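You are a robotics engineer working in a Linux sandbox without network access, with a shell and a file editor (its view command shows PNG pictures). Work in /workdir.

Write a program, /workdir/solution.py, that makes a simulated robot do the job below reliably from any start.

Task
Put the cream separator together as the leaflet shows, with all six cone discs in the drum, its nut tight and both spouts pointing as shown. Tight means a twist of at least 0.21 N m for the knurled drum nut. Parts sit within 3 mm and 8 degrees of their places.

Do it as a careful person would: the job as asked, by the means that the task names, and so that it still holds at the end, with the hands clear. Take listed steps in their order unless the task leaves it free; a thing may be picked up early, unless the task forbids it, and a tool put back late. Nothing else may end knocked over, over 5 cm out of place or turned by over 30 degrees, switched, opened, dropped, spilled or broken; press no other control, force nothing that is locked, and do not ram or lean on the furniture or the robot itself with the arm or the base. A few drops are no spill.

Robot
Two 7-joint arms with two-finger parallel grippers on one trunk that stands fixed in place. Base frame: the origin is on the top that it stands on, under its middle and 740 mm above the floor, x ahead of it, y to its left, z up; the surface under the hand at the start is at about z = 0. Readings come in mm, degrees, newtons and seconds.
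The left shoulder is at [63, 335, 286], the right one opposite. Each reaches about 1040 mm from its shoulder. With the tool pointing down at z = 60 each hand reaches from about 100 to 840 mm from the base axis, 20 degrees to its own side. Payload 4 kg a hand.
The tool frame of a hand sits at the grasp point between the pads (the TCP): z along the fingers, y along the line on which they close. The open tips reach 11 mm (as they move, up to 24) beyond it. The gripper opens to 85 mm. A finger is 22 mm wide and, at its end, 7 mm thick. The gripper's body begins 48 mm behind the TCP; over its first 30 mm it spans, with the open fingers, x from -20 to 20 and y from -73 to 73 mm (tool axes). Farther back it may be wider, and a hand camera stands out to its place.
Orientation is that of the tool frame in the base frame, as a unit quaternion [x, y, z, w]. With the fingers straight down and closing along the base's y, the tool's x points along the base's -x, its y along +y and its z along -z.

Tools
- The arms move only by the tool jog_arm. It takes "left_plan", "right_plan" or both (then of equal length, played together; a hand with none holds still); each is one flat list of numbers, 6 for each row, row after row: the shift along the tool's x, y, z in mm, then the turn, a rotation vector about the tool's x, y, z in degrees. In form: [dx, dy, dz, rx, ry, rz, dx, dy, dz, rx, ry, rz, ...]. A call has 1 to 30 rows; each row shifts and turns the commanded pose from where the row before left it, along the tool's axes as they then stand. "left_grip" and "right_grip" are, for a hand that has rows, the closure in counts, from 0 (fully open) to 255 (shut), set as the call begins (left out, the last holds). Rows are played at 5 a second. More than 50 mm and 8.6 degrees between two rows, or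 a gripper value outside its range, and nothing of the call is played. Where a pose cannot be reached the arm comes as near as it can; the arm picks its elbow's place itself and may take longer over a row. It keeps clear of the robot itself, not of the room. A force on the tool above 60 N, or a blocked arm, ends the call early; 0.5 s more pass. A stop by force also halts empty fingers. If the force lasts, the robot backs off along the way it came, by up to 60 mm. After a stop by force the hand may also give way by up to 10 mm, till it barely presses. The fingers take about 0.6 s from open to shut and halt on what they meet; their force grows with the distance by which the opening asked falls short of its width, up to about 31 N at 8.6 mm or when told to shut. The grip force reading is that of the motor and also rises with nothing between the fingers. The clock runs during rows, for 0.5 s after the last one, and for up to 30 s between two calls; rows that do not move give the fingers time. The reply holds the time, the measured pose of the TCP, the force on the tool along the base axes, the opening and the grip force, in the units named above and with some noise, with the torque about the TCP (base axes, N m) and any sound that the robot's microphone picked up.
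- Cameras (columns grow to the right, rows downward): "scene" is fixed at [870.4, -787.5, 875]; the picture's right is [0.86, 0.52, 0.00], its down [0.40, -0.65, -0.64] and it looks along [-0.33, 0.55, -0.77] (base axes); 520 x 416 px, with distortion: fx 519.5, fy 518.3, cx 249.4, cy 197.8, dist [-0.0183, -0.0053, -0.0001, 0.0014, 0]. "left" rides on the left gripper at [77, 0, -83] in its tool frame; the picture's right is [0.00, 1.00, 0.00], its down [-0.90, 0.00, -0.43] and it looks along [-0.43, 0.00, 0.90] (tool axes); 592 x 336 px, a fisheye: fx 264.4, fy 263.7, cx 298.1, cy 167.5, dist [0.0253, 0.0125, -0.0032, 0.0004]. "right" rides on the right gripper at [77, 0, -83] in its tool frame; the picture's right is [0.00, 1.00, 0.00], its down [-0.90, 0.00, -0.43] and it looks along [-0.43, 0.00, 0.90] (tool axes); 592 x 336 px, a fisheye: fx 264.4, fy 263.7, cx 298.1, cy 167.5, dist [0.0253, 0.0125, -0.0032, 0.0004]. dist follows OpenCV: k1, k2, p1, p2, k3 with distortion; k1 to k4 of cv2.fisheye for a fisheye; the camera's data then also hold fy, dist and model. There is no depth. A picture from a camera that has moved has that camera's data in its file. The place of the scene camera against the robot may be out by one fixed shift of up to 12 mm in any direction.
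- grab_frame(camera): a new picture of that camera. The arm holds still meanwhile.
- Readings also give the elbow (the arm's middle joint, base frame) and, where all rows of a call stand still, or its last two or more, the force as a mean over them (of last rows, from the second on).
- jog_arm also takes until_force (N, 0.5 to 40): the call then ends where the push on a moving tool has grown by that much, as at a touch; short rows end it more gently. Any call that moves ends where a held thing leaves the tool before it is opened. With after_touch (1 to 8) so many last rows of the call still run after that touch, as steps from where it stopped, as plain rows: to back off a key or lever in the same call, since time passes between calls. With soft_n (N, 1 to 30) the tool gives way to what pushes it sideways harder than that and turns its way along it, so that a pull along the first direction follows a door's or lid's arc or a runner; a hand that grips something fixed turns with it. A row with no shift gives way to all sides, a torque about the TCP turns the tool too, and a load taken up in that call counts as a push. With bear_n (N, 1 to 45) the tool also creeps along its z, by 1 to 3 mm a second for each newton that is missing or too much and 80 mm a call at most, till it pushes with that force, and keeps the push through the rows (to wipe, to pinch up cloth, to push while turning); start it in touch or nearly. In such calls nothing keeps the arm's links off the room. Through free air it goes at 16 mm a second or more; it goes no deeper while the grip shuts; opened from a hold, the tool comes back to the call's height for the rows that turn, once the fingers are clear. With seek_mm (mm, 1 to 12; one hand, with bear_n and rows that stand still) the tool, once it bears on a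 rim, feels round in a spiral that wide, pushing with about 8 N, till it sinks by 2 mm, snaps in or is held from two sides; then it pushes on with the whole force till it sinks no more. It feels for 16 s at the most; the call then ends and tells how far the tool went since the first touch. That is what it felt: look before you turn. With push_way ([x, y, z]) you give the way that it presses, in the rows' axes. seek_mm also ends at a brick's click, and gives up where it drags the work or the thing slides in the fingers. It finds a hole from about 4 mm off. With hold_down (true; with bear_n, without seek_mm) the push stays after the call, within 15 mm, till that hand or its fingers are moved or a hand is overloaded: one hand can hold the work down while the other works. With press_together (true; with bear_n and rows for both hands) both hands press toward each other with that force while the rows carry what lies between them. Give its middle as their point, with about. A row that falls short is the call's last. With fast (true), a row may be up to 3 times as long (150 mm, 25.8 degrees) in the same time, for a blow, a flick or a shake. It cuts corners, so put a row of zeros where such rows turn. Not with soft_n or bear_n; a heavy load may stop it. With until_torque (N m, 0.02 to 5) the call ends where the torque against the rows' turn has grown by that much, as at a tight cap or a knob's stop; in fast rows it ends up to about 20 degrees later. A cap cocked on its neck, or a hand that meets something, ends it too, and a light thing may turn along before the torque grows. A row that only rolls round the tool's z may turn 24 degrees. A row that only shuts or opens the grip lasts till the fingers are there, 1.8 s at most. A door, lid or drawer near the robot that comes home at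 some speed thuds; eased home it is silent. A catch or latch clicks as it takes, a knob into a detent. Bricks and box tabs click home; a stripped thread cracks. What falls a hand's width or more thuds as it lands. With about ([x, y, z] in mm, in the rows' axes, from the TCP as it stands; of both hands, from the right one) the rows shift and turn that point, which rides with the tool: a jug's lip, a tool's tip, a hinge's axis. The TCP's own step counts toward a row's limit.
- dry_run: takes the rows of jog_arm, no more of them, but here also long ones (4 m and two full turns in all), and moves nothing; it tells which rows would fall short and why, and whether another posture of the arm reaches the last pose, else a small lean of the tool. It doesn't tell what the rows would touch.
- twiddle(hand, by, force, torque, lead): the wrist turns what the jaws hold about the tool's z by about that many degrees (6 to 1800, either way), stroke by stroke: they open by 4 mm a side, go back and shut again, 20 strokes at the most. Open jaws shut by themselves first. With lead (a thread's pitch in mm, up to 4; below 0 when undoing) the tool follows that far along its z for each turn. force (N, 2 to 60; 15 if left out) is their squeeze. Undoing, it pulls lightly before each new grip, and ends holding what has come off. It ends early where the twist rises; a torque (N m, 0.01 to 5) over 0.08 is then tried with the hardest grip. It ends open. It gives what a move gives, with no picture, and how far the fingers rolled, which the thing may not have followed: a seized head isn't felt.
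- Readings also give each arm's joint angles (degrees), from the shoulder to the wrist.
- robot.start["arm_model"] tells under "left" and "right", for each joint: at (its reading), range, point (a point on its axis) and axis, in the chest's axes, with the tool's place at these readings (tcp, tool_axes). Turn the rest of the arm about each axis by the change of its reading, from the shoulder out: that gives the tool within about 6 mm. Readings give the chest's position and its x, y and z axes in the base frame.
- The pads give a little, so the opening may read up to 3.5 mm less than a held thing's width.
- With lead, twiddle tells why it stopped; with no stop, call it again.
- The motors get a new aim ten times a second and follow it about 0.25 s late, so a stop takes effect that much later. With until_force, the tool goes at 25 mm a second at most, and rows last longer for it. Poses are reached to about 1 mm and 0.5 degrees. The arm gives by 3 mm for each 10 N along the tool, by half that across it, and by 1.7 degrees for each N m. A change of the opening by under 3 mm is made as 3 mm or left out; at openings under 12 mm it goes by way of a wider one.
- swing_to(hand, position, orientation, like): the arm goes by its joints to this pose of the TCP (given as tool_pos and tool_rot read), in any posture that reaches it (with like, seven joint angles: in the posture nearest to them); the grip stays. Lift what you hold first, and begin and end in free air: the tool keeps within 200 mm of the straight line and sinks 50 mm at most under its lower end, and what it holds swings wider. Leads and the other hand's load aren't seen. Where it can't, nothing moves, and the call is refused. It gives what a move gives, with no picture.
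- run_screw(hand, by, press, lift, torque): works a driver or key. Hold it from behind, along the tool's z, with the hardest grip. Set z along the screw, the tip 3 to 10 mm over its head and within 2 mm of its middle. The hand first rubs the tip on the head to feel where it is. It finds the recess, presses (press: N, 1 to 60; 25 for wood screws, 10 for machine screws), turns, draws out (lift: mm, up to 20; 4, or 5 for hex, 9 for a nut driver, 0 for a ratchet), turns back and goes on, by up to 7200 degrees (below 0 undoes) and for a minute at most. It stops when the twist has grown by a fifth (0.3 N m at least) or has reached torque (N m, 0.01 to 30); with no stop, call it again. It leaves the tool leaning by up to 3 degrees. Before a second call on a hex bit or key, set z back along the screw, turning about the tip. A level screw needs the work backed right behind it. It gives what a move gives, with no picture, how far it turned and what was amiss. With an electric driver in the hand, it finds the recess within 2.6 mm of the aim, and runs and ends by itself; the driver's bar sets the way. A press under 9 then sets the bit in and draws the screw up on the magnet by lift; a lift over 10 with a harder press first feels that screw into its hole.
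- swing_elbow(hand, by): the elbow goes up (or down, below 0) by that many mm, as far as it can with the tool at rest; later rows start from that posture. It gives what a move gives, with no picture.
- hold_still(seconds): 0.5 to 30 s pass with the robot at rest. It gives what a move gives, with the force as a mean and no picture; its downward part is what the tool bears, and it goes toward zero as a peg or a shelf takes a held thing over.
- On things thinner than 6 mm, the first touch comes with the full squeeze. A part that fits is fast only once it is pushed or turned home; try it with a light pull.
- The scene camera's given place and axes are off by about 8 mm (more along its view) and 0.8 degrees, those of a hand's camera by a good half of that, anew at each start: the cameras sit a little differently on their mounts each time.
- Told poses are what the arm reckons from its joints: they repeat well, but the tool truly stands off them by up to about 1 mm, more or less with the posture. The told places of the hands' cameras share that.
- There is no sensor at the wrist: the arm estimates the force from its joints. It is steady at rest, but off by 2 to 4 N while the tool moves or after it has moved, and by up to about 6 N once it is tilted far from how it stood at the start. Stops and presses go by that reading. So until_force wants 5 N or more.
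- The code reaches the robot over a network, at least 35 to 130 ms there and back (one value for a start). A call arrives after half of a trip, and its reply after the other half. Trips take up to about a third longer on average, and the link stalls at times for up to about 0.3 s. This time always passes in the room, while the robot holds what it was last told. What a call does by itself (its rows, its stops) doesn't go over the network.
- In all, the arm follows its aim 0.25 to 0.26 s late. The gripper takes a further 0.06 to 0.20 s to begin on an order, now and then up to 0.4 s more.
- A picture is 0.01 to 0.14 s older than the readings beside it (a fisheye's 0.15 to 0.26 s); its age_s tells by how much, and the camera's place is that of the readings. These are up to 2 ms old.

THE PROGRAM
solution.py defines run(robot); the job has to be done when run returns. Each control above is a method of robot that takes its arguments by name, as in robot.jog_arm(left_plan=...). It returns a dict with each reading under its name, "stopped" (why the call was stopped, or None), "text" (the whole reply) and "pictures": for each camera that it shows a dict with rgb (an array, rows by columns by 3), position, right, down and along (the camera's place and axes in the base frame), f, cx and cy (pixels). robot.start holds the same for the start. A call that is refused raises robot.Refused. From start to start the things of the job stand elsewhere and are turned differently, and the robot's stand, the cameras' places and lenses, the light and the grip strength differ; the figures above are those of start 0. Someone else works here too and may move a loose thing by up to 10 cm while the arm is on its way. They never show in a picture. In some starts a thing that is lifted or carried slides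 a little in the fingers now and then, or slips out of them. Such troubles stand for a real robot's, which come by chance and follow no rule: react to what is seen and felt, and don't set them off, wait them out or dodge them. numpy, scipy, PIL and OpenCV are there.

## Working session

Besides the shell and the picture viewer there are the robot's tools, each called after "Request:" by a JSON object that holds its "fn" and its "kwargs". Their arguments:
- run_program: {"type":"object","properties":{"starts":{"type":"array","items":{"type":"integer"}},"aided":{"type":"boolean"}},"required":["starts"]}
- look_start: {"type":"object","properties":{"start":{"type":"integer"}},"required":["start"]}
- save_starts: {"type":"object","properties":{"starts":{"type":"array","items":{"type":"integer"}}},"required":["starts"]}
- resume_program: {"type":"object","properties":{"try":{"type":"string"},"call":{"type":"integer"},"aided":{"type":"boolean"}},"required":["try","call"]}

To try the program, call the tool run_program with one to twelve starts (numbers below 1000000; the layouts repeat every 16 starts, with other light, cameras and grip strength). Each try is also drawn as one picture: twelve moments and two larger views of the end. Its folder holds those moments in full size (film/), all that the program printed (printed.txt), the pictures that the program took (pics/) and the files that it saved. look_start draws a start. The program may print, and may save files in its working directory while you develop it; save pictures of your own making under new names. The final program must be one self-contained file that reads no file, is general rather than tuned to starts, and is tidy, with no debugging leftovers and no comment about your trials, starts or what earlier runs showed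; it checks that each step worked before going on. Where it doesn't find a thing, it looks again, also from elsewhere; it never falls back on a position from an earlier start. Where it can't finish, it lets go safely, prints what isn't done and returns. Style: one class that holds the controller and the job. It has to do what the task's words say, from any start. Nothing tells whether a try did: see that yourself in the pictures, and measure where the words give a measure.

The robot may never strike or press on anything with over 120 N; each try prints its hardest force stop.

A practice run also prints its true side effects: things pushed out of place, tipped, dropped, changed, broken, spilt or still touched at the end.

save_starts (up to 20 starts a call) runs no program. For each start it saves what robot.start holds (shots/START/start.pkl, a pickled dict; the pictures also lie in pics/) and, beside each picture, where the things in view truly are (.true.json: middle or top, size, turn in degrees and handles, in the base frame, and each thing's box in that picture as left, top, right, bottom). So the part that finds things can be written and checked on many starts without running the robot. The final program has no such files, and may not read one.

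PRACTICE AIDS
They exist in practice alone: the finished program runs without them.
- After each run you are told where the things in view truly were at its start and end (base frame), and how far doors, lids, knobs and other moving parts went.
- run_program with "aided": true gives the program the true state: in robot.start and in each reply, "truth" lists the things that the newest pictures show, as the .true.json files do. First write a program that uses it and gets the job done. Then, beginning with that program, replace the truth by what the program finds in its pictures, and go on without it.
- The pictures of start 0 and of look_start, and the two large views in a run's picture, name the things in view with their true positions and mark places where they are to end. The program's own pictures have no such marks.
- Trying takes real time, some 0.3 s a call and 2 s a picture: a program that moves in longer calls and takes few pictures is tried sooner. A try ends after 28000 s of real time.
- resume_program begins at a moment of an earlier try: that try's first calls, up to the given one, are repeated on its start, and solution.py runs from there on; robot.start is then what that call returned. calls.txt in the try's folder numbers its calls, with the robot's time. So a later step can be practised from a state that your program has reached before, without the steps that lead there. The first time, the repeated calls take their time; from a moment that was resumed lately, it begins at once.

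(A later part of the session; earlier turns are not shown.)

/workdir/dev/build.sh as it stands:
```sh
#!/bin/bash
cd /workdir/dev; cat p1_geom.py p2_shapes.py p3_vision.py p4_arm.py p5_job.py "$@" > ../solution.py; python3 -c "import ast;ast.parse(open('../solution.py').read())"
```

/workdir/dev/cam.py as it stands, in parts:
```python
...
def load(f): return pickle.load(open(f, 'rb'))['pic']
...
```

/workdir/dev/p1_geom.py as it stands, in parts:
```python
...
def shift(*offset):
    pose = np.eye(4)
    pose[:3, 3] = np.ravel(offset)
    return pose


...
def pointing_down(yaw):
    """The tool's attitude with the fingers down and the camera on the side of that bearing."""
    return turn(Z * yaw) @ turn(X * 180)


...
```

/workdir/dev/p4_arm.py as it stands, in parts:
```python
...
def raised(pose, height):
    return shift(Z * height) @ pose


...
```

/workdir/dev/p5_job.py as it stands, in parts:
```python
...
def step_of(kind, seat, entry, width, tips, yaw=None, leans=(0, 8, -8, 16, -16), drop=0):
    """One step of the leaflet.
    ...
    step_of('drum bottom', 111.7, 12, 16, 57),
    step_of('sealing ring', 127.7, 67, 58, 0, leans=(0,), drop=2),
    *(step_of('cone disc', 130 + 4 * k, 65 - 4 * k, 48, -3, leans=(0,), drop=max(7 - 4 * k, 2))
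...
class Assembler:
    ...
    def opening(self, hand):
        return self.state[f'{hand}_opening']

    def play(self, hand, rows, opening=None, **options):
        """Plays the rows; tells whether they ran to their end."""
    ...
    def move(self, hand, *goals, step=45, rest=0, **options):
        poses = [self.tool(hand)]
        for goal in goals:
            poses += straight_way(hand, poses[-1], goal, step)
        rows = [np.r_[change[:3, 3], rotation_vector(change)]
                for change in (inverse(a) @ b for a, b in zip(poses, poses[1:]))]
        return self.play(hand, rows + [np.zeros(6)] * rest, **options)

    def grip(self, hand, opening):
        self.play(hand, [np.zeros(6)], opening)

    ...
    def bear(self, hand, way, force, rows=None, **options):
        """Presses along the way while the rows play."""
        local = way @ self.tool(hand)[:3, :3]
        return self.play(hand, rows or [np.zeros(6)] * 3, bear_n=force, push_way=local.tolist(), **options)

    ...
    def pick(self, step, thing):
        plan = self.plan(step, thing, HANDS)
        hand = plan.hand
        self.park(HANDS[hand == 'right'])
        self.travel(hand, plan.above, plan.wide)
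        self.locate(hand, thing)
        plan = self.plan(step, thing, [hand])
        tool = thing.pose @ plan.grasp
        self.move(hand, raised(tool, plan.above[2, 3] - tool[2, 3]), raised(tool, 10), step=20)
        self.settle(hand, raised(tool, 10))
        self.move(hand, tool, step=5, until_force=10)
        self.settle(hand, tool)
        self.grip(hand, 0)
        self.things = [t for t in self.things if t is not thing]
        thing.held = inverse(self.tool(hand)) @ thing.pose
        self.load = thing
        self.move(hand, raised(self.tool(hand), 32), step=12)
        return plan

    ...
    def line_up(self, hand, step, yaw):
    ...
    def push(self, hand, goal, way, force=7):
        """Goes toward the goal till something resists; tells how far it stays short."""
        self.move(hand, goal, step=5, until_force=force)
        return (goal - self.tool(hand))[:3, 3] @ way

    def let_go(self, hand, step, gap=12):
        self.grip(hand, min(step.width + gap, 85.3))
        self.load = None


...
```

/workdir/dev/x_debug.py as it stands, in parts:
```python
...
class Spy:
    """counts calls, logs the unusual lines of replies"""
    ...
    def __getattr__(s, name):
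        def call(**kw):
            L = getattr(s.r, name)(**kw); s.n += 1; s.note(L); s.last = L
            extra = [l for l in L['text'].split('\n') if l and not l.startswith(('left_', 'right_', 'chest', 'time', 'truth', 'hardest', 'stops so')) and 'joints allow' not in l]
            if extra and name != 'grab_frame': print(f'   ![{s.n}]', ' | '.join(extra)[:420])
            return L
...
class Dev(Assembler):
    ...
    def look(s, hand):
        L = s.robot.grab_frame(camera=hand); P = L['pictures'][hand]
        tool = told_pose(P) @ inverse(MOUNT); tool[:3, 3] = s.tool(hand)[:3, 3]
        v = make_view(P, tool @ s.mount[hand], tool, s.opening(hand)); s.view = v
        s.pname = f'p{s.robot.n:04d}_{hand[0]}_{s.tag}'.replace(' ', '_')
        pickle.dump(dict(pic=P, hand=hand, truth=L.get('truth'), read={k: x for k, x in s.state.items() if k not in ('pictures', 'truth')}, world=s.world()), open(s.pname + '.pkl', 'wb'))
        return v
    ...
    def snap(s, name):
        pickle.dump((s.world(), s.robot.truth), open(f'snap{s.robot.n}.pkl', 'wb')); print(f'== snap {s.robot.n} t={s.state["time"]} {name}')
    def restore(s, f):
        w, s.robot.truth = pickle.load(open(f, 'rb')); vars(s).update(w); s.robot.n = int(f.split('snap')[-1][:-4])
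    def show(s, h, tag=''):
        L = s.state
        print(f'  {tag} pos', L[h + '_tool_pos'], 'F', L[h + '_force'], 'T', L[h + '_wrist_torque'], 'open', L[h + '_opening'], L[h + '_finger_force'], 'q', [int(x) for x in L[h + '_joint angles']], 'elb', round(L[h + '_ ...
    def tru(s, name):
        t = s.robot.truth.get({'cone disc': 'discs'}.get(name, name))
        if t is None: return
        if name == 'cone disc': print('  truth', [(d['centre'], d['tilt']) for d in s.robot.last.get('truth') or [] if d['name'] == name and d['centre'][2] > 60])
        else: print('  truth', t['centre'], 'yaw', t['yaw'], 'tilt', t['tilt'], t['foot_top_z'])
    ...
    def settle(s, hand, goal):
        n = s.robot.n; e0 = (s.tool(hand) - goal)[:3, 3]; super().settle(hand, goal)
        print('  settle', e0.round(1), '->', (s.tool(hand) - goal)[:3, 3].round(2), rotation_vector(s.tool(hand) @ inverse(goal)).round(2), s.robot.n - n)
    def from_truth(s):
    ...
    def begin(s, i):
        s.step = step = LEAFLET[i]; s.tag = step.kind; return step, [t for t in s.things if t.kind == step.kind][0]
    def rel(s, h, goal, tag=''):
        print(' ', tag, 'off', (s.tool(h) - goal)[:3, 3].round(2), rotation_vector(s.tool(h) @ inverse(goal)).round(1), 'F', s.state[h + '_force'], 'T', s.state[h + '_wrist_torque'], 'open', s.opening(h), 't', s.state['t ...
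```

```bash
cd /workdir/dev; cat > e11.py <<'E'
def run(robot):
    b = Dev(Spy(robot)); b.restore('/workdir/runs/015_start4/snap90.pkl'); h='right'
    tool = raised(b.tool(h), -4); c = np.array([514.9, -320.9, 0]); tool[:2, 3] = c[:2]
    def t(): x = b.robot.truth['sealing ring']; return f"{np.array(x['centre'])-c.round()} t{x['tilt']} {x['foot_top_z']}"
    def o(): return f"{b.opening(h)} {b.state[h+'_finger_force']} Fy{b.state[h+'_force'][1]} Fz{b.state[h+'_force'][2]} {(b.tool(h)-tool)[1:3,3]}"
    print(b.robot.truth['sealing ring'])
    for w in (57.9, 57.6, 57.2, 56.8):
        b.move(h, tool, step=10, rest=1, opening=66); b.settle(h, tool)
        b.play(h, [np.zeros(6)] * 2, w); print(w, o(), t())
        for k in range(4):
            b.play(h, [np.r_[0, 0, -1.5, 0, 0, 0]]); print('  ', o(), t())
        b.look(h); print('  ', t())
        b.move(h, raised(tool, 2), step=2); b.grip(h, 66)
E
./build.sh x_debug.py e11.py
```

```text
(no output)
```

Request:
{"fn": "resume_program", "kwargs": {"try": "015_start4", "call": 90, "aided": true}}

```text
start 4: the program ran to its end; ended at 153 s after 39 calls; force stops 0; side effects: none; picture: runs/020_start4/film.png
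truly, at the start (base frame, mm): separator stand middle [520.0, -75.0, 62.0], turned 90.0 degrees; crank middle [423.0, 149.0, 21.0], turned 88.0 degrees; drum bottom middle [471.0, -413.0, 52.0], turned 47.0 degrees; sealing ring middle [515.0, -321.0, 24.0], turned 90.0 degrees; cone disc middle [676.0, -406.0, 29.0], turned 90.0 degrees; cone disc middle [675.0, -321.0, 29.0], turned 90.0 degrees; cone disc middle [675.0, -236.0, 29.0], turned 90.0 degrees; cone disc middle [596.0, -406.0, 29.0], turned 90.0 degrees; cone disc middle [595.0, -321.0, 29.0], turned 90.0 degrees; cone disc middle [595.0, -236.0, 29.0], turned 90.0 degrees; drum hood middle [673.0, -75.0, 25.0], turned 31.0 degrees; skim milk spout middle [632.0, 171.0, 44.0], turned 38.0 degrees; cream spout middle [527.0, 180.0, 31.0], turned 138.0 degrees; float chamber middle [653.0, 369.0, 31.0], turned -144.0 degrees; float middle [410.0, -288.0, 24.0], turned 84.0 degrees; milk tank middle [446.0, 314.0, 53.0], turned 88.0 degrees
truly, at the end (base frame, mm): separator stand middle [520.0, -75.0, 62.0], turned 90.0 degrees; crank middle [520.0, -2.0, 47.0], turned 90.0 degrees; drum bottom middle [520.0, -86.0, 154.0], turned 81.0 degrees; sealing ring middle [515.0, -321.0, 24.0], turned 91.0 degrees; cone disc middle [676.0, -405.0, 29.0], turned 90.0 degrees; cone disc middle [675.0, -321.0, 29.0], turned 90.0 degrees; cone disc middle [675.0, -236.0, 29.0], turned 90.0 degrees; cone disc middle [596.0, -406.0, 29.0], turned 90.0 degrees; cone disc middle [595.0, -321.0, 29.0], turned 90.0 degrees; cone disc middle [595.0, -236.0, 29.0], turned 90.0 degrees; drum hood middle [673.0, -75.0, 25.0], turned 31.0 degrees; skim milk spout middle [632.0, 171.0, 44.0], turned 38.0 degrees; cream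 spout middle [527.0, 180.0, 31.0], turned 138.0 degrees; float chamber middle [653.0, 369.0, 31.0], turned -144.0 degrees; float middle [410.0, -288.0, 24.0], turned 84.0 degrees; milk tank middle [446.0, 314.0, 53.0], turned 88.0 degrees
{'name': 'sealing ring', 'centre': [515.0, -321.0, 24.0], 'size': [58.0, 58.0, 4.0], 'yaw': 90.0, 'tilt': 0, 'foot_top_z': [22.0, 26.0]}
  settle [0.3 0.  0.2] -> [0.3 0.  0.2] [-0. -0.  0.] 0
57.9 58.1 1.2 Fy0.1 Fz0.6 [0.  0.3] [ 0.  0. 24.] t0 [22.0, 26.0]
   58.1 0.7 Fy-0.2 Fz0.2 [0.1 1.4] [ 0.  0. 25.] t0 [23.0, 27.0]
   57.8 0.8 Fy-1.2 Fz0.6 [0.3 3.6] [ 0.  0. 26.] t0 [24.0, 28.0]
   58.1 1.0 Fy-1.0 Fz-0.2 [0.3 4.7] [ 0.  0. 26.] t0 [24.0, 27.0]
   58.1 0.8 Fy-1.5 Fz0.1 [0.2 5.5] [ 1.  0. 25.] t0 [23.0, 27.0]
   [ 1.  0. 25.] t0 [24.0, 27.0]
  settle [-0.3 -0.2 -0.2] -> [-0.3 -0.2 -0.2] [ 0.11  0.   -0.  ] 0
57.6 58.1 0.1 Fy-1.2 Fz1.6 [-0.2 -0.1] [ 0. -1. 24.] t0 [22.0, 26.0]
   58.1 0.2 Fy-1.4 Fz1.8 [0.  0.9] [ 0. -1. 24.] t0 [22.0, 26.0]
   58.1 0.4 Fy-1.7 Fz0.6 [-0.1  3.2] [ 0.  0. 24.] t0 [22.0, 26.0]
   58.1 0.0 Fy-1.6 Fz0.2 [-0.2  4.2] [ 1. -1. 24.] t0 [22.0, 26.0]
   58.1 0.0 Fy-2.0 Fz0.8 [-0.1  6.3] [ 1. -1. 26.] t0 [24.0, 28.0]
   [ 1. -1. 26.] t0 [24.0, 28.0]
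  settle [-0.6  1.   0. ] -> [ 0.3 -0.1  0. ] [ 0.11  0.   -0.  ] 1
57.2 58.1 1.8 Fy-1.1 Fz0.8 [0. 0.] [ 1. -1. 24.] t0 [22.0, 26.0]
   58.1 1.8 Fy-0.4 Fz0.5 [-0.6  1.3] [ 1. -1. 25.] t0 [23.0, 27.0]
   57.8 0.8 Fy-0.3 Fz-0.1 [-1.1  2.4] [ 1. -1. 25.] t0 [23.0, 27.0]
   57.8 1.5 Fy-0.3 Fz0.4 [-0.8  3.8] [ 0. -1. 25.] t1 [23.0, 27.0]
   57.8 1.4 Fy-0.5 Fz0.3 [-1.   6.1] [ 1. -1. 26.] t1 [24.0, 28.0]
   [ 1. -1. 26.] t1 [24.0, 28.0]
  settle [ 0.6 -0.3  0.5] -> [ 0.9 -0.4  0.5] [ 0.   -0.11 -0.  ] 2
56.8 58.1 2.1 Fy-1.4 Fz1.9 [-0.5  0.6] [ 1. -1. 24.] t1 [22.0, 27.0]
   58.1 2.7 Fy-1.5 Fz1.7 [-0.4  1.5] [ 1. -1. 25.] t1 [23.0, 28.0]
   57.8 1.4 Fy-1.5 Fz1.6 [-0.1  2.7] [ 0. -1. 25.] t2 [23.0, 28.0]
   57.8 1.7 Fy-1.9 Fz1.8 [-0.2  5.2] [ 0. -1. 27.] t2 [24.0, 29.0]
   57.8 1.5 Fy-2.0 Fz1.8 [-0.2  6. ] [ 0. -1. 27.] t2 [24.0, 29.0]
   [ 0. -1. 27.] t2 [24.0, 29.0]
```

```bash
cd /workdir; head -c 1000 runs/020_start4/printed.txt
```

```text
{'name': 'sealing ring', 'centre': [515.0, -321.0, 24.0], 'size': [58.0, 58.0, 4.0], 'yaw': 90.0, 'tilt': 0, 'foot_top_z': [22.0, 26.0]}
  settle [0.3 0.  0.2] -> [0.3 0.  0.2] [-0. -0.  0.] 0
57.9 58.1 1.2 Fy0.1 Fz0.6 [0.  0.3] [ 0.  0. 24.] t0 [22.0, 26.0]
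   58.1 0.7 Fy-0.2 Fz0.2 [0.1 1.4] [ 0.  0. 25.] t0 [23.0, 27.0]
   57.8 0.8 Fy-1.2 Fz0.6 [0.3 3.6] [ 0.  0. 26.] t0 [24.0, 28.0]
   58.1 1.0 Fy-1.0 Fz-0.2 [0.3 4.7] [ 0.  0. 26.] t0 [24.0, 27.0]
   58.1 0.8 Fy-1.5 Fz0.1 [0.2 5.5] [ 1.  0. 25.] t0 [23.0, 27.0]
   [ 1.  0. 25.] t0 [24.0, 27.0]
  settle [-0.3 -0.2 -0.2] -> [-0.3 -0.2 -0.2] [ 0.11  0.   -0.  ] 0
57.6 58.1 0.1 Fy-1.2 Fz1.6 [-0.2 -0.1] [ 0. -1. 24.] t0 [22.0, 26.0]
   58.1 0.2 Fy-1.4 Fz1.8 [0.  0.9] [ 0. -1. 24.] t0 [22.0, 26.0]
   58.1 0.4 Fy-1.7 Fz0.6 [-0.1  3.2] [ 0.  0. 24.] t0 [22.0, 26.0]
   58.1 0.0 Fy-1.6 Fz0.2 [-0.2  4.2] [ 1. -1. 24.] t0 [22.0, 26.0]
   58.1 0.0 Fy-2.0 Fz0.8 [-0.1  6.3] [ 1. -1. 26.] t0 [24.0, 28.0]
   [ 1. -1. 26.] t0 [24.0, 28.0]
  settle [-
```

```bash
cd /workdir/dev; cat > e12.py <<'E'
import json, glob
def which(robot):
    for s in range(16):
        if np.allclose(pickle.load(open(f'/workdir/shots/{s}/start.pkl','rb'))['right_tool_pos'], robot.start['right_tool_pos'], atol=.3): return s
def run(robot):
    b = Dev(Spy(robot)); h='right'; s = which(robot)
    w, tips, stp = {0:(54,-6,25), 2:(57.3,-6,25), 3:(50,-9,4), 5:(56,-9,8), 6:(55,-8,1.5), 9:(52,-9,12)}[s]
    b.move(h, shift(520, -400, 300) @ pointing_down(0)); b.look(h)
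    c = np.array(b.robot.truth['sealing ring']['centre']); tool = shift(c[0], c[1], 22 + tips + 19.4) @ pointing_down(0)
    b.move(h, raised(tool, 130), opening=70); b.look(h); c = np.array(b.robot.truth['sealing ring']['centre'])
    def t(): x = b.robot.truth['sealing ring']; return f"{np.array(x['centre'])-c} t{x['tilt']} {x['size']}"
    def o(): return f"{b.opening(h)} {b.state[h+'_finger_force']} {(b.tool(h)-tool)[:3,3].round(1)}"
    b.move(h, raised(tool, 15), rest=1); b.move(h, tool, step=5, rest=1); b.settle(h, tool)
    b.play(h, [np.zeros(6)] * 2, w); print(w, tips, stp, o(), t())
    b.move(h, raised(b.tool(h), 24), step=stp); print(o(), t())
    b.play(h, [np.zeros(6)] * 10); print(o(), t()); b.look(h)
E
./build.sh x_debug.py e12.py
```

```text
(no output)
```

Request:
{"fn": "run_program", "kwargs": {"starts": [0,2,3,5,6,9], "aided": true}}

```text
start 0: the program ran to its end; ended at 14 s after 10 calls; force stops 0; side effects: none; picture: runs/021_start0/film.png
truly, at the start (base frame, mm): separator stand middle [526.0, -179.0, 62.0], turned 91.0 degrees; crank middle [452.0, 44.0, 21.0], turned 87.0 degrees; drum bottom middle [411.0, -549.0, 42.0], turned 146.0 degrees; sealing ring middle [500.0, -405.0, 24.0], turned 91.0 degrees; cone disc middle [661.0, -488.0, 29.0], turned 91.0 degrees; cone disc middle [660.0, -403.0, 29.0], turned 91.0 degrees; cone disc middle [659.0, -318.0, 29.0], turned 91.0 degrees; cone disc middle [581.0, -489.0, 29.0], turned 91.0 degrees; cone disc middle [580.0, -404.0, 29.0], turned 91.0 degrees; cone disc middle [579.0, -319.0, 29.0], turned 91.0 degrees; drum hood middle [676.0, -172.0, 25.0], turned 36.0 degrees; skim milk spout middle [662.0, 62.0, 44.0], turned 37.0 degrees; cream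 spout middle [558.0, 73.0, 31.0], turned 137.0 degrees; float chamber middle [665.0, 268.0, 31.0], turned 156.0 degrees; float middle [494.0, -491.0, 24.0], turned 74.0 degrees; milk tank middle [460.0, 302.0, 51.0], turned -130.0 degrees
truly, at the end (base frame, mm): separator stand middle [526.0, -179.0, 62.0], turned 91.0 degrees; crank middle [452.0, 44.0, 21.0], turned 87.0 degrees; drum bottom middle [411.0, -549.0, 42.0], turned 146.0 degrees; sealing ring middle [500.0, -404.0, 24.0], turned 91.0 degrees; cone disc middle [661.0, -488.0, 29.0], turned 91.0 degrees; cone disc middle [660.0, -403.0, 29.0], turned 91.0 degrees; cone disc middle [659.0, -318.0, 29.0], turned 91.0 degrees; cone disc middle [581.0, -489.0, 29.0], turned 91.0 degrees; cone disc middle [580.0, -404.0, 29.0], turned 91.0 degrees; cone disc middle [579.0, -319.0, 29.0], turned 91.0 degrees; drum hood middle [676.0, -172.0, 25.0], turned 36.0 degrees; skim milk spout middle [662.0, 62.0, 44.0], turned 37.0 degrees; cream spout middle [558.0, 73.0, 31.0], turned 137.0 degrees; float chamber middle [665.0, 268.0, 31.0], turned 156.0 degrees; float middle [494.0, -491.0, 24.0], turned 74.0 degrees; milk tank middle [460.0, 302.0, 51.0], turned -130.0 degrees
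  settle [ 0.4  0.4 -0.2] -> [ 0.4  0.4 -0.2] [ 0.11 -0.11  0.34] 0
54 -6 25 58.0 12.0 [0.7 0.6 0.6] [0. 1. 0.] t1 [58.0, 58.0, 4.0]
   ![8] stopped in row 1 (right hand): the held thing left the tool; the commanded pose is now the measured one
53.2 0.1 [ 0.3  0.9 24.6] [0. 1. 0.] t0 [58.0, 58.0, 4.0]
53.2 0.1 [ 0.2  1.  24.4] [0. 1. 0.] t0 [58.0, 58.0, 4.0]

start 2: the program ran to its end; ended at 15 s after 11 calls; force stops 0; side effects: none; picture: runs/021_start2/film.png
truly, at the start (base frame, mm): separator stand middle [520.0, -175.0, 62.0], turned 90.0 degrees; crank middle [421.0, 56.0, 21.0], turned 80.0 degrees; drum bottom middle [496.0, -570.0, 44.0], turned -130.0 degrees; sealing ring middle [505.0, -420.0, 24.0], turned 90.0 degrees; cone disc middle [665.0, -505.0, 29.0], turned 90.0 degrees; cone disc middle [665.0, -420.0, 29.0], turned 90.0 degrees; cone disc middle [665.0, -335.0, 29.0], turned 90.0 degrees; cone disc middle [585.0, -505.0, 29.0], turned 90.0 degrees; cone disc middle [585.0, -420.0, 29.0], turned 90.0 degrees; cone disc middle [585.0, -335.0, 29.0], turned 90.0 degrees; drum hood middle [422.0, -446.0, 35.0], turned 23.0 degrees; skim milk spout middle [632.0, 48.0, 44.0], turned 30.0 degrees; cream spout middle [529.0, 72.0, 31.0], turned 130.0 degrees; float chamber middle [700.0, 283.0, 27.0], turned 91.0 degrees; float middle [588.0, -604.0, 14.0], turned 74.0 degrees; milk tank middle [483.0, 271.0, 53.0], turned 172.0 degrees
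truly, at the end (base frame, mm): separator stand middle [520.0, -175.0, 62.0], turned 90.0 degrees; crank middle [421.0, 56.0, 21.0], turned 80.0 degrees; drum bottom middle [496.0, -570.0, 44.0], turned -130.0 degrees; sealing ring middle [505.0, -420.0, 24.0], turned 90.0 degrees; cone disc middle [665.0, -505.0, 29.0], turned 90.0 degrees; cone disc middle [665.0, -420.0, 29.0], turned 90.0 degrees; cone disc middle [665.0, -335.0, 29.0], turned 90.0 degrees; cone disc middle [585.0, -505.0, 29.0], turned 90.0 degrees; cone disc middle [585.0, -420.0, 29.0], turned 90.0 degrees; cone disc middle [585.0, -335.0, 29.0], turned 90.0 degrees; drum hood middle [422.0, -446.0, 35.0], turned 23.0 degrees; skim milk spout middle [632.0, 48.0, 44.0], turned 30.0 degrees; cream spout middle [529.0, 72.0, 31.0], turned 130.0 degrees; float chamber middle [700.0, 283.0, 27.0], turned 91.0 degrees; float middle [588.0, -604.0, 14.0], turned 74.0 degrees; milk tank middle [483.0, 271.0, 53.0], turned 172.0 degrees
  settle [-0.2  0.5  0.9] -> [ 0.4 -0.4  0.1] [ 0.11 -0.23 -0.23] 1
57.3 -6 25 58.0 1.5 [ 0.4 -0.4  0.1] [0. 0. 0.] t0 [58.0, 58.0, 4.0]
57.6 1.0 [ 0.4  0.1 24.3] [ 0.  0. 17.] t2 [58.0, 58.0, 4.0]
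57.2 0.0 [ 0.4  0.2 23.3] [0. 0. 0.] t0 [58.0, 58.0, 4.0]

start 3: the program ran to its end; ended at 16 s after 10 calls; force stops 0; side effects: separator board l is still touched; picture: runs/021_start3/film.png
truly, at the start (base frame, mm): separator stand middle [511.0, -180.0, 62.0], turned 89.0 degrees; crank middle [442.0, 52.0, 21.0], turned 101.0 degrees; drum bottom middle [668.0, -244.0, 42.0], turned -31.0 degrees; sealing ring middle [520.0, -403.0, 24.0], turned 88.0 degrees; cone disc middle [677.0, -494.0, 29.0], turned 88.0 degrees; cone disc middle [680.0, -409.0, 29.0], turned 88.0 degrees; cone disc middle [683.0, -324.0, 29.0], turned 88.0 degrees; cone disc middle [597.0, -491.0, 29.0], turned 88.0 degrees; cone disc middle [600.0, -406.0, 29.0], turned 88.0 degrees; cone disc middle [603.0, -321.0, 29.0], turned 88.0 degrees; drum hood middle [523.0, -318.0, 35.0], turned 88.0 degrees; skim milk spout middle [643.0, 118.0, 44.0], turned 51.0 degrees; cream spout middle [538.0, 104.0, 31.0], turned 151.0 degrees; float chamber middle [606.0, 360.0, 27.0], turned 111.0 degrees; float middle [523.0, -599.0, 14.0], turned 124.0 degrees; milk tank middle [430.0, 218.0, 53.0], turned 101.0 degrees
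truly, at the end (base frame, mm): separator stand middle [511.0, -180.0, 62.0], turned 89.0 degrees; crank middle [442.0, 52.0, 21.0], turned 101.0 degrees; drum bottom middle [668.0, -244.0, 42.0], turned -31.0 degrees; sealing ring middle [408.0, -399.0, 43.0], turned 15.0 degrees; cone disc middle [677.0, -494.0, 32.0], turned 88.0 degrees; cone disc middle [680.0, -409.0, 32.0], turned 88.0 degrees; cone disc middle [683.0, -324.0, 32.0], turned 88.0 degrees; cone disc middle [597.0, -491.0, 40.0], turned 88.0 degrees; cone disc middle [601.0, -406.0, 40.0], turned 88.0 degrees; cone disc middle [604.0, -321.0, 40.0], turned 88.0 degrees; drum hood middle [525.0, -318.0, 55.0], turned 88.0 degrees; skim milk spout middle [643.0, 118.0, 44.0], turned 51.0 degrees; cream spout middle [538.0, 104.0, 31.0], turned 151.0 degrees; float chamber middle [606.0, 360.0, 27.0], turned 111.0 degrees; float middle [523.0, -599.0, 14.0], turned 124.0 degrees; milk tank middle [430.0, 218.0, 53.0], turned 101.0 degrees
  settle [-0.3  0.3  0.4] -> [-0.3  0.3  0.4] [-0.23 -0.23  0.  ] 0
50 -9 4 57.6 22.0 [-0.2  0.3  0.6] [0. 0. 0.] t0 [58.0, 58.0, 4.0]
52.0 6.4 [-0.4  0.9 24.1] [-112.    4.   19.] t6 [58.0, 58.0, 4.0]
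52.0 6.9 [-0.3  0.9 24. ] [-112.    4.   19.] t6 [58.0, 58.0, 4.0]

start 5: the program ran to its end; ended at 15 s after 10 calls; force stops 0; side effects: none; picture: runs/021_start5/film.png
truly, at the start (base frame, mm): separator stand middle [509.0, -79.0, 62.0], turned 93.0 degrees; crank middle [431.0, 138.0, 21.0], turned 92.0 degrees; drum bottom middle [401.0, -429.0, 52.0], turned 8.0 degrees; sealing ring middle [505.0, -320.0, 24.0], turned 90.0 degrees; cone disc middle [665.0, -405.0, 29.0], turned 90.0 degrees; cone disc middle [665.0, -320.0, 29.0], turned 90.0 degrees; cone disc middle [665.0, -235.0, 29.0], turned 90.0 degrees; cone disc middle [585.0, -405.0, 29.0], turned 90.0 degrees; cone disc middle [585.0, -320.0, 29.0], turned 90.0 degrees; cone disc middle [585.0, -235.0, 29.0], turned 90.0 degrees; drum hood middle [691.0, -108.0, 25.0], turned 127.0 degrees; skim milk spout middle [638.0, 174.0, 44.0], turned 42.0 degrees; cream spout middle [533.0, 175.0, 31.0], turned 142.0 degrees; float chamber middle [632.0, 433.0, 26.0], turned 9.0 degrees; float middle [498.0, -436.0, 24.0], turned 54.0 degrees; milk tank middle [491.0, 398.0, 51.0], turned 5.0 degrees
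truly, at the end (base frame, mm): separator stand middle [509.0, -79.0, 62.0], turned 93.0 degrees; crank middle [431.0, 138.0, 21.0], turned 92.0 degrees; drum bottom middle [401.0, -429.0, 52.0], turned 8.0 degrees; sealing ring middle [505.0, -320.0, 24.0], turned 90.0 degrees; cone disc middle [665.0, -405.0, 29.0], turned 90.0 degrees; cone disc middle [665.0, -320.0, 29.0], turned 90.0 degrees; cone disc middle [665.0, -235.0, 29.0], turned 90.0 degrees; cone disc middle [585.0, -405.0, 29.0], turned 90.0 degrees; cone disc middle [585.0, -320.0, 29.0], turned 90.0 degrees; cone disc middle [585.0, -235.0, 29.0], turned 90.0 degrees; drum hood middle [691.0, -108.0, 25.0], turned 127.0 degrees; skim milk spout middle [638.0, 174.0, 44.0], turned 42.0 degrees; cream spout middle [533.0, 175.0, 31.0], turned 142.0 degrees; float chamber middle [632.0, 433.0, 26.0], turned 9.0 degrees; float middle [498.0, -436.0, 24.0], turned 54.0 degrees; milk tank middle [491.0, 398.0, 51.0], turned 5.0 degrees
  settle [ 0.1 -0.3 -0.5] -> [ 0.1 -0.3 -0.5] [ 0.    0.11 -0.  ] 0
56 -9 8 57.7 7.6 [ 0.1 -0.4 -0.4] [0. 0. 0.] t1 [58.0, 58.0, 4.0]
   ![8] stopped in row 3 (right hand): the held thing left the tool; the commanded pose is now the measured one
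52.8 0.0 [-0.3  0.  22. ] [0. 0. 0.] t0 [58.0, 58.0, 4.0]
56.0 0.1 [-0.3  0.  22. ] [0. 0. 0.] t0 [58.0, 58.0, 4.0]

start 6: the program ran to its end; ended at 15 s after 10 calls; force stops 0; side effects: cs seal is still touched; picture: runs/021_start6/film.png
truly, at the start (base frame, mm): separator stand middle [523.0, -171.0, 62.0], turned 81.0 degrees; crank middle [425.0, 33.0, 21.0], turned 92.0 degrees; drum bottom middle [484.0, -522.0, 52.0], turned -19.0 degrees; sealing ring middle [508.0, -421.0, 24.0], turned 91.0 degrees; cone disc middle [670.0, -502.0, 29.0], turned 91.0 degrees; cone disc middle [668.0, -417.0, 29.0], turned 91.0 degrees; cone disc middle [666.0, -332.0, 29.0], turned 91.0 degrees; cone disc middle [590.0, -504.0, 29.0], turned 91.0 degrees; cone disc middle [588.0, -419.0, 29.0], turned 91.0 degrees; cone disc middle [586.0, -334.0, 29.0], turned 91.0 degrees; drum hood middle [561.0, -638.0, 25.0], turned 35.0 degrees; skim milk spout middle [632.0, 70.0, 44.0], turned 42.0 degrees; cream spout middle [527.0, 71.0, 31.0], turned 142.0 degrees; float chamber middle [647.0, 316.0, 27.0], turned 11.0 degrees; float middle [388.0, -141.0, 14.0], turned 142.0 degrees; milk tank middle [396.0, 271.0, 53.0], turned -57.0 degrees
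truly, at the end (base frame, mm): separator stand middle [523.0, -171.0, 62.0], turned 81.0 degrees; crank middle [425.0, 33.0, 21.0], turned 92.0 degrees; drum bottom middle [484.0, -522.0, 52.0], turned -19.0 degrees; sealing ring middle [508.0, -421.0, 26.0], turned 91.0 degrees; cone disc middle [670.0, -502.0, 29.0], turned 91.0 degrees; cone disc middle [668.0, -417.0, 29.0], turned 91.0 degrees; cone disc middle [666.0, -332.0, 29.0], turned 91.0 degrees; cone disc middle [590.0, -504.0, 29.0], turned 91.0 degrees; cone disc middle [588.0, -419.0, 29.0], turned 91.0 degrees; cone disc middle [586.0, -334.0, 29.0], turned 91.0 degrees; drum hood middle [561.0, -638.0, 25.0], turned 35.0 degrees; skim milk spout middle [632.0, 70.0, 44.0], turned 42.0 degrees; cream spout middle [527.0, 71.0, 31.0], turned 142.0 degrees; float chamber middle [647.0, 316.0, 27.0], turned 11.0 degrees; float middle [388.0, -141.0, 14.0], turned 142.0 degrees; milk tank middle [396.0, 271.0, 53.0], turned -57.0 degrees
  settle [-0.1  0.3  0. ] -> [-0.1  0.3  0. ] [-0.11  0.11 -0.  ] 0
55 -8 1.5 57.6 10.3 [ 0.7 -0.4  0.3] [0. 0. 0.] t1 [58.0, 58.0, 4.0]
   ![8] stopped in row 5 (right hand): the held thing left the tool; the commanded pose is now the measured one
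55.9 3.2 [ 0.8 -0.2  7.4] [ 0. -1.  2.] t1 [58.0, 58.0, 4.0]
58.1 11.2 [ 0.8 -0.2  7.3] [0. 0. 2.] t1 [58.0, 58.0, 4.0]

start 9: the program ran to its end; ended at 14 s after 10 calls; force stops 0; side effects: separator board l is still touched; picture: runs/021_start9/film.png
truly, at the start (base frame, mm): separator stand middle [517.0, -174.0, 62.0], turned 95.0 degrees; crank middle [461.0, 61.0, 21.0], turned 89.0 degrees; drum bottom middle [497.0, -504.0, 52.0], turned 86.0 degrees; sealing ring middle [503.0, -420.0, 24.0], turned 86.0 degrees; cone disc middle [657.0, -516.0, 29.0], turned 86.0 degrees; cone disc middle [663.0, -431.0, 29.0], turned 86.0 degrees; cone disc middle [668.0, -346.0, 29.0], turned 86.0 degrees; cone disc middle [577.0, -510.0, 29.0], turned 86.0 degrees; cone disc middle [583.0, -425.0, 29.0], turned 86.0 degrees; cone disc middle [589.0, -340.0, 29.0], turned 86.0 degrees; drum hood middle [509.0, -335.0, 35.0], turned 86.0 degrees; skim milk spout middle [670.0, 87.0, 44.0], turned 39.0 degrees; cream spout middle [566.0, 94.0, 31.0], turned 139.0 degrees; float chamber middle [707.0, 335.0, 27.0], turned 86.0 degrees; float middle [417.0, -527.0, 24.0], turned -154.0 degrees; milk tank middle [560.0, 333.0, 49.0], turned 172.0 degrees
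truly, at the end (base frame, mm): separator stand middle [517.0, -174.0, 62.0], turned 95.0 degrees; crank middle [461.0, 61.0, 21.0], turned 89.0 degrees; drum bottom middle [500.0, -505.0, 70.0], turned 86.0 degrees; sealing ring middle [545.0, -454.0, 35.0], turned 5.0 degrees; cone disc middle [656.0, -516.0, 32.0], turned 86.0 degrees; cone disc middle [662.0, -431.0, 32.0], turned 86.0 degrees; cone disc middle [668.0, -346.0, 32.0], turned 86.0 degrees; cone disc middle [577.0, -510.0, 39.0], turned 86.0 degrees; cone disc middle [583.0, -425.0, 39.0], turned 86.0 degrees; cone disc middle [589.0, -341.0, 39.0], turned 86.0 degrees; drum hood middle [510.0, -335.0, 53.0], turned 86.0 degrees; skim milk spout middle [670.0, 87.0, 44.0], turned 39.0 degrees; cream spout middle [566.0, 94.0, 31.0], turned 139.0 degrees; float chamber middle [707.0, 335.0, 27.0], turned 86.0 degrees; float middle [418.0, -527.0, 49.0], turned -153.0 degrees; milk tank middle [560.0, 333.0, 49.0], turned 172.0 degrees
  settle [-0.1  0.   0.2] -> [-0.1  0.   0.2] [-0.23 -0.11  0.11] 0
52 -9 12 57.5 23.6 [0.1 0.2 0.5] [0. 0. 0.] t1 [58.0, 58.0, 4.0]
52.0 4.4 [-0.6  0.3 22.2] [ 12. -13.  45.] t95 [58.0, 58.0, 4.0]
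52.0 4.2 [-0.7  0.4 24.1] [ 42. -34.  11.] t165 [58.0, 58.0, 4.0]
```

```bash
cd /workdir/dev
cat > e11.py <<'E'
def run(robot):
    b = Dev(Spy(robot)); b.restore('/workdir/runs/015_start4/snap90.pkl'); h='right'
    tool = raised(b.tool(h), -7); c = np.array([514.9, -320.9, 0]); tool[:2, 3] = c[:2]
    R = lambda: b.robot.truth['sealing ring']
    def o(): x = R(); return f"[{b.opening(h)} {b.state[h+'_finger_force']} dz{(b.tool(h)-tool)[2,3]:.0f} ring {np.array(x['centre'])-c.round()-24*Z} t{x['tilt']}]"
    for w, w2 in ((57.3, 55), (57.6, 54), (57.3, 56), (56.9, 53), (57.3, 57.3)):
        b.move(h, tool, step=10, rest=1, opening=66)
        b.play(h, [np.zeros(6)] * 2, w); print(w, w2, o(), end=' ')
        b.play(h, [np.r_[0, 0, -16, 0, 0, 0]]); print(o())
        b.play(h, [np.zeros(6)], w2); print('  ', o(), end=' ')
        b.play(h, [np.zeros(6)] * 10); print(o())
        z = R()['centre'][2]
        if z > 30: b.look(h); b.move(h, raised(b.tool(h), 24 + 4 - z), step=6, rest=1)
        b.grip(h, 66)
        if R()['tilt'] > 3: print('tilted', o()); break
E
./build.sh x_debug.py e11.py
```

```text
(no output)
```

Request:
{"fn": "resume_program", "kwargs": {"try": "015_start4", "call": 90, "aided": true}}

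```text
start 4: the program ran to its end; ended at 161 s after 32 calls; force stops 0; side effects: none; picture: runs/022_start4/film.png
truly, at the start (base frame, mm): separator stand middle [520.0, -75.0, 62.0], turned 90.0 degrees; crank middle [423.0, 149.0, 21.0], turned 88.0 degrees; drum bottom middle [471.0, -413.0, 52.0], turned 47.0 degrees; sealing ring middle [515.0, -321.0, 24.0], turned 90.0 degrees; cone disc middle [676.0, -406.0, 29.0], turned 90.0 degrees; cone disc middle [675.0, -321.0, 29.0], turned 90.0 degrees; cone disc middle [675.0, -236.0, 29.0], turned 90.0 degrees; cone disc middle [596.0, -406.0, 29.0], turned 90.0 degrees; cone disc middle [595.0, -321.0, 29.0], turned 90.0 degrees; cone disc middle [595.0, -236.0, 29.0], turned 90.0 degrees; drum hood middle [673.0, -75.0, 25.0], turned 31.0 degrees; skim milk spout middle [632.0, 171.0, 44.0], turned 38.0 degrees; cream spout middle [527.0, 180.0, 31.0], turned 138.0 degrees; float chamber middle [653.0, 369.0, 31.0], turned -144.0 degrees; float middle [410.0, -288.0, 24.0], turned 84.0 degrees; milk tank middle [446.0, 314.0, 53.0], turned 88.0 degrees
truly, at the end (base frame, mm): separator stand middle [520.0, -75.0, 62.0], turned 90.0 degrees; crank middle [520.0, -2.0, 47.0], turned 90.0 degrees; drum bottom middle [520.0, -86.0, 154.0], turned 81.0 degrees; sealing ring middle [515.0, -321.0, 24.0], turned 90.0 degrees; cone disc middle [676.0, -406.0, 29.0], turned 90.0 degrees; cone disc middle [675.0, -321.0, 29.0], turned 90.0 degrees; cone disc middle [675.0, -236.0, 29.0], turned 90.0 degrees; cone disc middle [596.0, -406.0, 29.0], turned 90.0 degrees; cone disc middle [595.0, -321.0, 29.0], turned 90.0 degrees; cone disc middle [595.0, -236.0, 29.0], turned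 90.0 degrees; drum hood middle [673.0, -75.0, 25.0], turned 31.0 degrees; skim milk spout middle [632.0, 171.0, 44.0], turned 38.0 degrees; cream spout middle [527.0, 180.0, 31.0], turned 138.0 degrees; float chamber middle [653.0, 369.0, 31.0], turned -144.0 degrees; float middle [410.0, -288.0, 24.0], turned 84.0 degrees; milk tank middle [446.0, 314.0, 53.0], turned 88.0 degrees
57.3 55 [57.8 1.1 dz-0 ring [0. 0. 0.] t1] [57.8 0.3 dz16 ring [ 0.  0. 12.] t1]
   [54.5 0.1 dz16 ring [0. 0. 0.] t0] [54.5 0.0 dz16 ring [0. 0. 0.] t0]
57.6 54 [57.8 0.2 dz-0 ring [0. 0. 0.] t0] [57.8 0.4 dz16 ring [ 0.  0. 16.] t0]
   [53.5 0.1 dz16 ring [ 0. -1.  0.] t0] [53.5 0.2 dz16 ring [ 0. -1.  0.] t0]
57.3 56 [57.8 0.3 dz0 ring [0. 0. 0.] t0] [57.8 0.1 dz16 ring [ 0.  0. 16.] t0]
   [55.4 0.1 dz16 ring [0. 0. 0.] t0] [55.4 0.0 dz16 ring [0. 0. 0.] t0]
56.9 53 [57.8 1.8 dz0 ring [ 0. -1.  0.] t1] [56.8 0.0 dz17 ring [0. 0. 0.] t1]
   [52.8 0.1 dz17 ring [ 0. -1.  0.] t0] [52.8 0.1 dz17 ring [ 0. -1.  0.] t0]
57.3 57.3 [57.8 0.0 dz-1 ring [0. 0. 0.] t0] [57.8 0.0 dz15 ring [ 0.  0. 16.] t0]
   [57.8 0.0 dz16 ring [ 0.  0. 16.] t0] [57.8 0.0 dz16 ring [ 0.  0. 16.] t0]
```

```bash
cd /workdir/dev
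python3 - <<'E'
s=open('p5_job.py').read()
s=s.replace("step_of('sealing ring', 127.7, 67, 58, 0, leans=(0,), drop=2)","step_of('sealing ring', 127.7, 75, 58, -7, leans=(0,), drop=9)")
s=s.replace("""        self.move(hand, tool, step=5, until_force=10)
        self.settle(hand, tool)
        self.grip(hand, 0)
""","""        self.move(hand, tool, step=5, until_force=10)
        self.settle(hand, tool)
        self.grip(hand, 57.4 if step.kind == 'sealing ring' else 0)
        self.show(hand, 'gripped')
""").replace("""        self.move(hand, raised(tool, plan.above[2, 3] - tool[2, 3]), raised(tool, 10), step=20)
        self.settle(hand, raised(tool, 10))
""","""        self.move(hand, raised(tool, plan.above[2, 3] - tool[2, 3]), raised(tool, 12), step=20)
""").replace("raised(self.tool(hand), 32), step=12)","raised(self.tool(hand), 32), step=16)")
open('p5_job.py','w').write(s)
s=open('x_debug.py').read()
s=s.replace("print('  settle', e0","(s.robot.n > n) and print('  settle', e0").replace("""'F', L[h + '_force'], 'T', L[h + '_wrist_torque'], 'open'""","""'open'""")
s=s.replace("' | '.join(extra)[:420]","' | '.join(extra).replace('the force on the tool changed by as much as was asked; the commanded pose now lies on the row\\'s line, as far along as the tool got', 'touch')[:420]")
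s+='''    def trial(s, i):
        step, thing = s.begin(i); print('--', i, step.kind)
        plan = s.pick(step, thing); h = plan.hand
        goal = s.line_up(h, step, plan.yaw); s.show(h, h + ' lined')
        short = s.push(h, raised(goal, step.drop - 1.5 * (not step.drop)), -Z, 8); s.rel(h, goal, 'down')
        if short > 2.5:
            s.look(h); s.snap('stuck'); s.bear(h, -Z, 8, seek_mm=3); s.rel(h, goal, 'sought')
        s.let_go(h, step); s.fitted.append(step); s.move(h, raised(s.tool(h), step.entry + 10)); s.look(h); s.tru(step.kind); s.snap(step.kind)
'''
open('x_debug.py','w').write(s)
E
cat > e13.py <<'E'
def run(robot):
    b = Dev(Spy(robot)); b.restore('/workdir/runs/014_start4/snap86.pkl')
    for i in range(2, 9): b.trial(i)
E
./build.sh x_debug.py e13.py
```

```text
(no output)
```

Request:
{"fn": "resume_program", "kwargs": {"try": "014_start4", "call": 86, "aided": true}}

```text
start 4: the program ran to its end; ended at 284 s after 107 calls; force stops 0; side effects: none; picture: runs/023_start4/film.png
truly, at the start (base frame, mm): separator stand middle [520.0, -75.0, 62.0], turned 90.0 degrees; crank middle [423.0, 149.0, 21.0], turned 88.0 degrees; drum bottom middle [471.0, -413.0, 52.0], turned 47.0 degrees; sealing ring middle [515.0, -321.0, 24.0], turned 90.0 degrees; cone disc middle [676.0, -406.0, 29.0], turned 90.0 degrees; cone disc middle [675.0, -321.0, 29.0], turned 90.0 degrees; cone disc middle [675.0, -236.0, 29.0], turned 90.0 degrees; cone disc middle [596.0, -406.0, 29.0], turned 90.0 degrees; cone disc middle [595.0, -321.0, 29.0], turned 90.0 degrees; cone disc middle [595.0, -236.0, 29.0], turned 90.0 degrees; drum hood middle [673.0, -75.0, 25.0], turned 31.0 degrees; skim milk spout middle [632.0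, 171.0, 44.0], turned 38.0 degrees; cream spout middle [527.0, 180.0, 31.0], turned 138.0 degrees; float chamber middle [653.0, 369.0, 31.0], turned -144.0 degrees; float middle [410.0, -288.0, 24.0], turned 84.0 degrees; milk tank middle [446.0, 314.0, 53.0], turned 88.0 degrees
truly, at the end (base frame, mm): separator stand middle [520.0, -75.0, 62.0], turned 90.0 degrees; crank middle [520.0, -2.0, 47.0], turned 90.0 degrees; drum bottom middle [520.0, -86.0, 154.0], turned 95.0 degrees; sealing ring middle [514.0, -321.0, 24.0], turned 91.0 degrees; cone disc middle [519.0, -86.0, 140.0], turned 113.0 degrees; cone disc middle [519.0, -86.0, 144.0], turned 113.0 degrees; cone disc middle [519.0, -86.0, 149.0], turned 113.0 degrees; cone disc middle [520.0, -86.0, 153.0], turned 115.0 degrees; cone disc middle [520.0, -86.0, 158.0], turned 112.0 degrees; cone disc middle [520.0, -86.0, 163.0], turned 99.0 degrees; drum hood middle [673.0, -75.0, 25.0], turned 31.0 degrees; skim milk spout middle [632.0, 171.0, 44.0], turned 38.0 degrees; cream spout middle [527.0, 180.0, 31.0], turned 138.0 degrees; float chamber middle [653.0, 369.0, 31.0], turned -144.0 degrees; float middle [410.0, -288.0, 24.0], turned 84.0 degrees; milk tank middle [446.0, 314.0, 53.0], turned 88.0 degrees
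04 -0.14] [ 0.13  0.02 -0.05] 1
  right lined pos [519.9, -85.3, 221.9] open 47.5 25.8 q [23, 32, -7, 77, 5, 69, -3] elb -1
  down off [ 0.56 -0.05  5.06] [ 0.3 -0.2  0.1] F [1.0, -1.3, 5.4] T [0.24, 0.15, -0.01] open 47.5 t 209.6 n 157
== snap 158 t=209.6 stuck
   ![159] the right tool went since the first touch: [3.4, -3.3, -1.0]
  sought off [ 3.96 -3.15  3.96] [ 1.1  0.  -0.3] F [-1.7, 4.4, 9.4] T [0.47, 0.17, -0.18] open 47.5 t 226.5 n 159
  truth [([519.0, -86.0, 140.0], 0), ([519.0, -86.0, 145.0], 0), ([519.0, -86.0, 149.0], 0), ([519.0, -86.0, 154.0], 0)]
== snap 162 t=228.9 cone disc
-- 7 cone disc
  locate 0.67 [ 595.72 -320.29   20.99] z[0. 0.] yaw 90.0 moved [ 0.7  0.7 -0. ] p0164_r_cone_disc
  gripped pos [595.8, -319.9, 39.7] open 47.5 25.5 q [1, 47, 0, 86, 0, 46, 0] elb -1
  sight [0.52 0.53] held d [ 0.07 -0.05  0.24] [ 0.5  0.8 -0. ] stand d [ 0.38  0.02 -0.03] open 47.5 p0170_r_cone_disc
  settle [-0.5 -0.   0.4] -> [ 0.48 -0.62  0.39] [ 0.01  0.03 -0.31] 2
  right lined pos [521.1, -85.8, 221.8] open 47.5 25.6 q [23, 33, -7, 76, 5, 71, -3] elb -1
  down off [0.19 0.17 4.29] [0.  0.  0.3] F [1.6, -0.6, 4.7] T [0.16, 0.37, 0.0] open 47.5 t 244.4 n 173
  truth [([519.0, -86.0, 140.0], 0), ([519.0, -86.0, 145.0], 0), ([519.0, -86.0, 149.0], 0), ([520.0, -86.0, 154.0], 0), ([520.0, -86.0, 159.0], 0)]
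== snap 176 t=246.5 cone disc
-- 8 cone disc
  locate 0.67 [ 595.11 -235.06   20.99] z[0. 0.] yaw 90.0 moved [ 0.1  0.9 -0. ] p0178_r_cone_disc
  settle [ 0.5  0.1 -0.7] -> [-0.21  0.46  0.31] [ 0.21  0.14 -0.41] 2
  gripped pos [595.0, -234.6, 39.7] open 45.9 26.1 q [8, 48, -2, 84, 2, 46, 2] elb -2
  sight [0.55 0.51] held d [ 0.28 -0.43  0.33] [ 0.3  0.1 -0. ] stand d [-0.04  0.16 -0.01] open 45.9 p0186_r_cone_disc
  settle [ 0.4  0.8 -0.1] -> [-0.5  -0.19  0.3 ] [ 0.15 -0.4   0.07] 1
  right lined pos [519.8, -85.8, 221.8] open 45.9 25.7 q [23, 32, -7, 78, 4, 69, -2] elb -1
   ![188] stopped in row 11 (right hand): touch
  down off [-0.59  0.1   5.9 ] [-0.1  0.  -0. ] F [0.4, -2.8, 2.7] T [0.55, 0.0, -0.05] open 45.9 t 263.5 n 188
== snap 189 t=263.5 stuck
   ![190] the right tool went since the first touch: [-0.4, 1.6, -0.5]
  sought off [-0.69  2.    4.9 ] [-0.2 -0.3 -1.1] F [1.3, -5.5, 8.8] T [0.08, -0.05, -0.03] open 45.2 t 280.7 n 190
  truth [([519.0, -86.0, 140.0], 0), ([519.0, -86.0, 144.0], 0), ([519.0, -86.0, 149.0], 0), ([520.0, -86.0, 153.0], 0), ([520.0, -86.0, 158.0], 0), ([520.0, -86.0, 163.0], 0)]
== snap 193 t=283.6 cone disc
```

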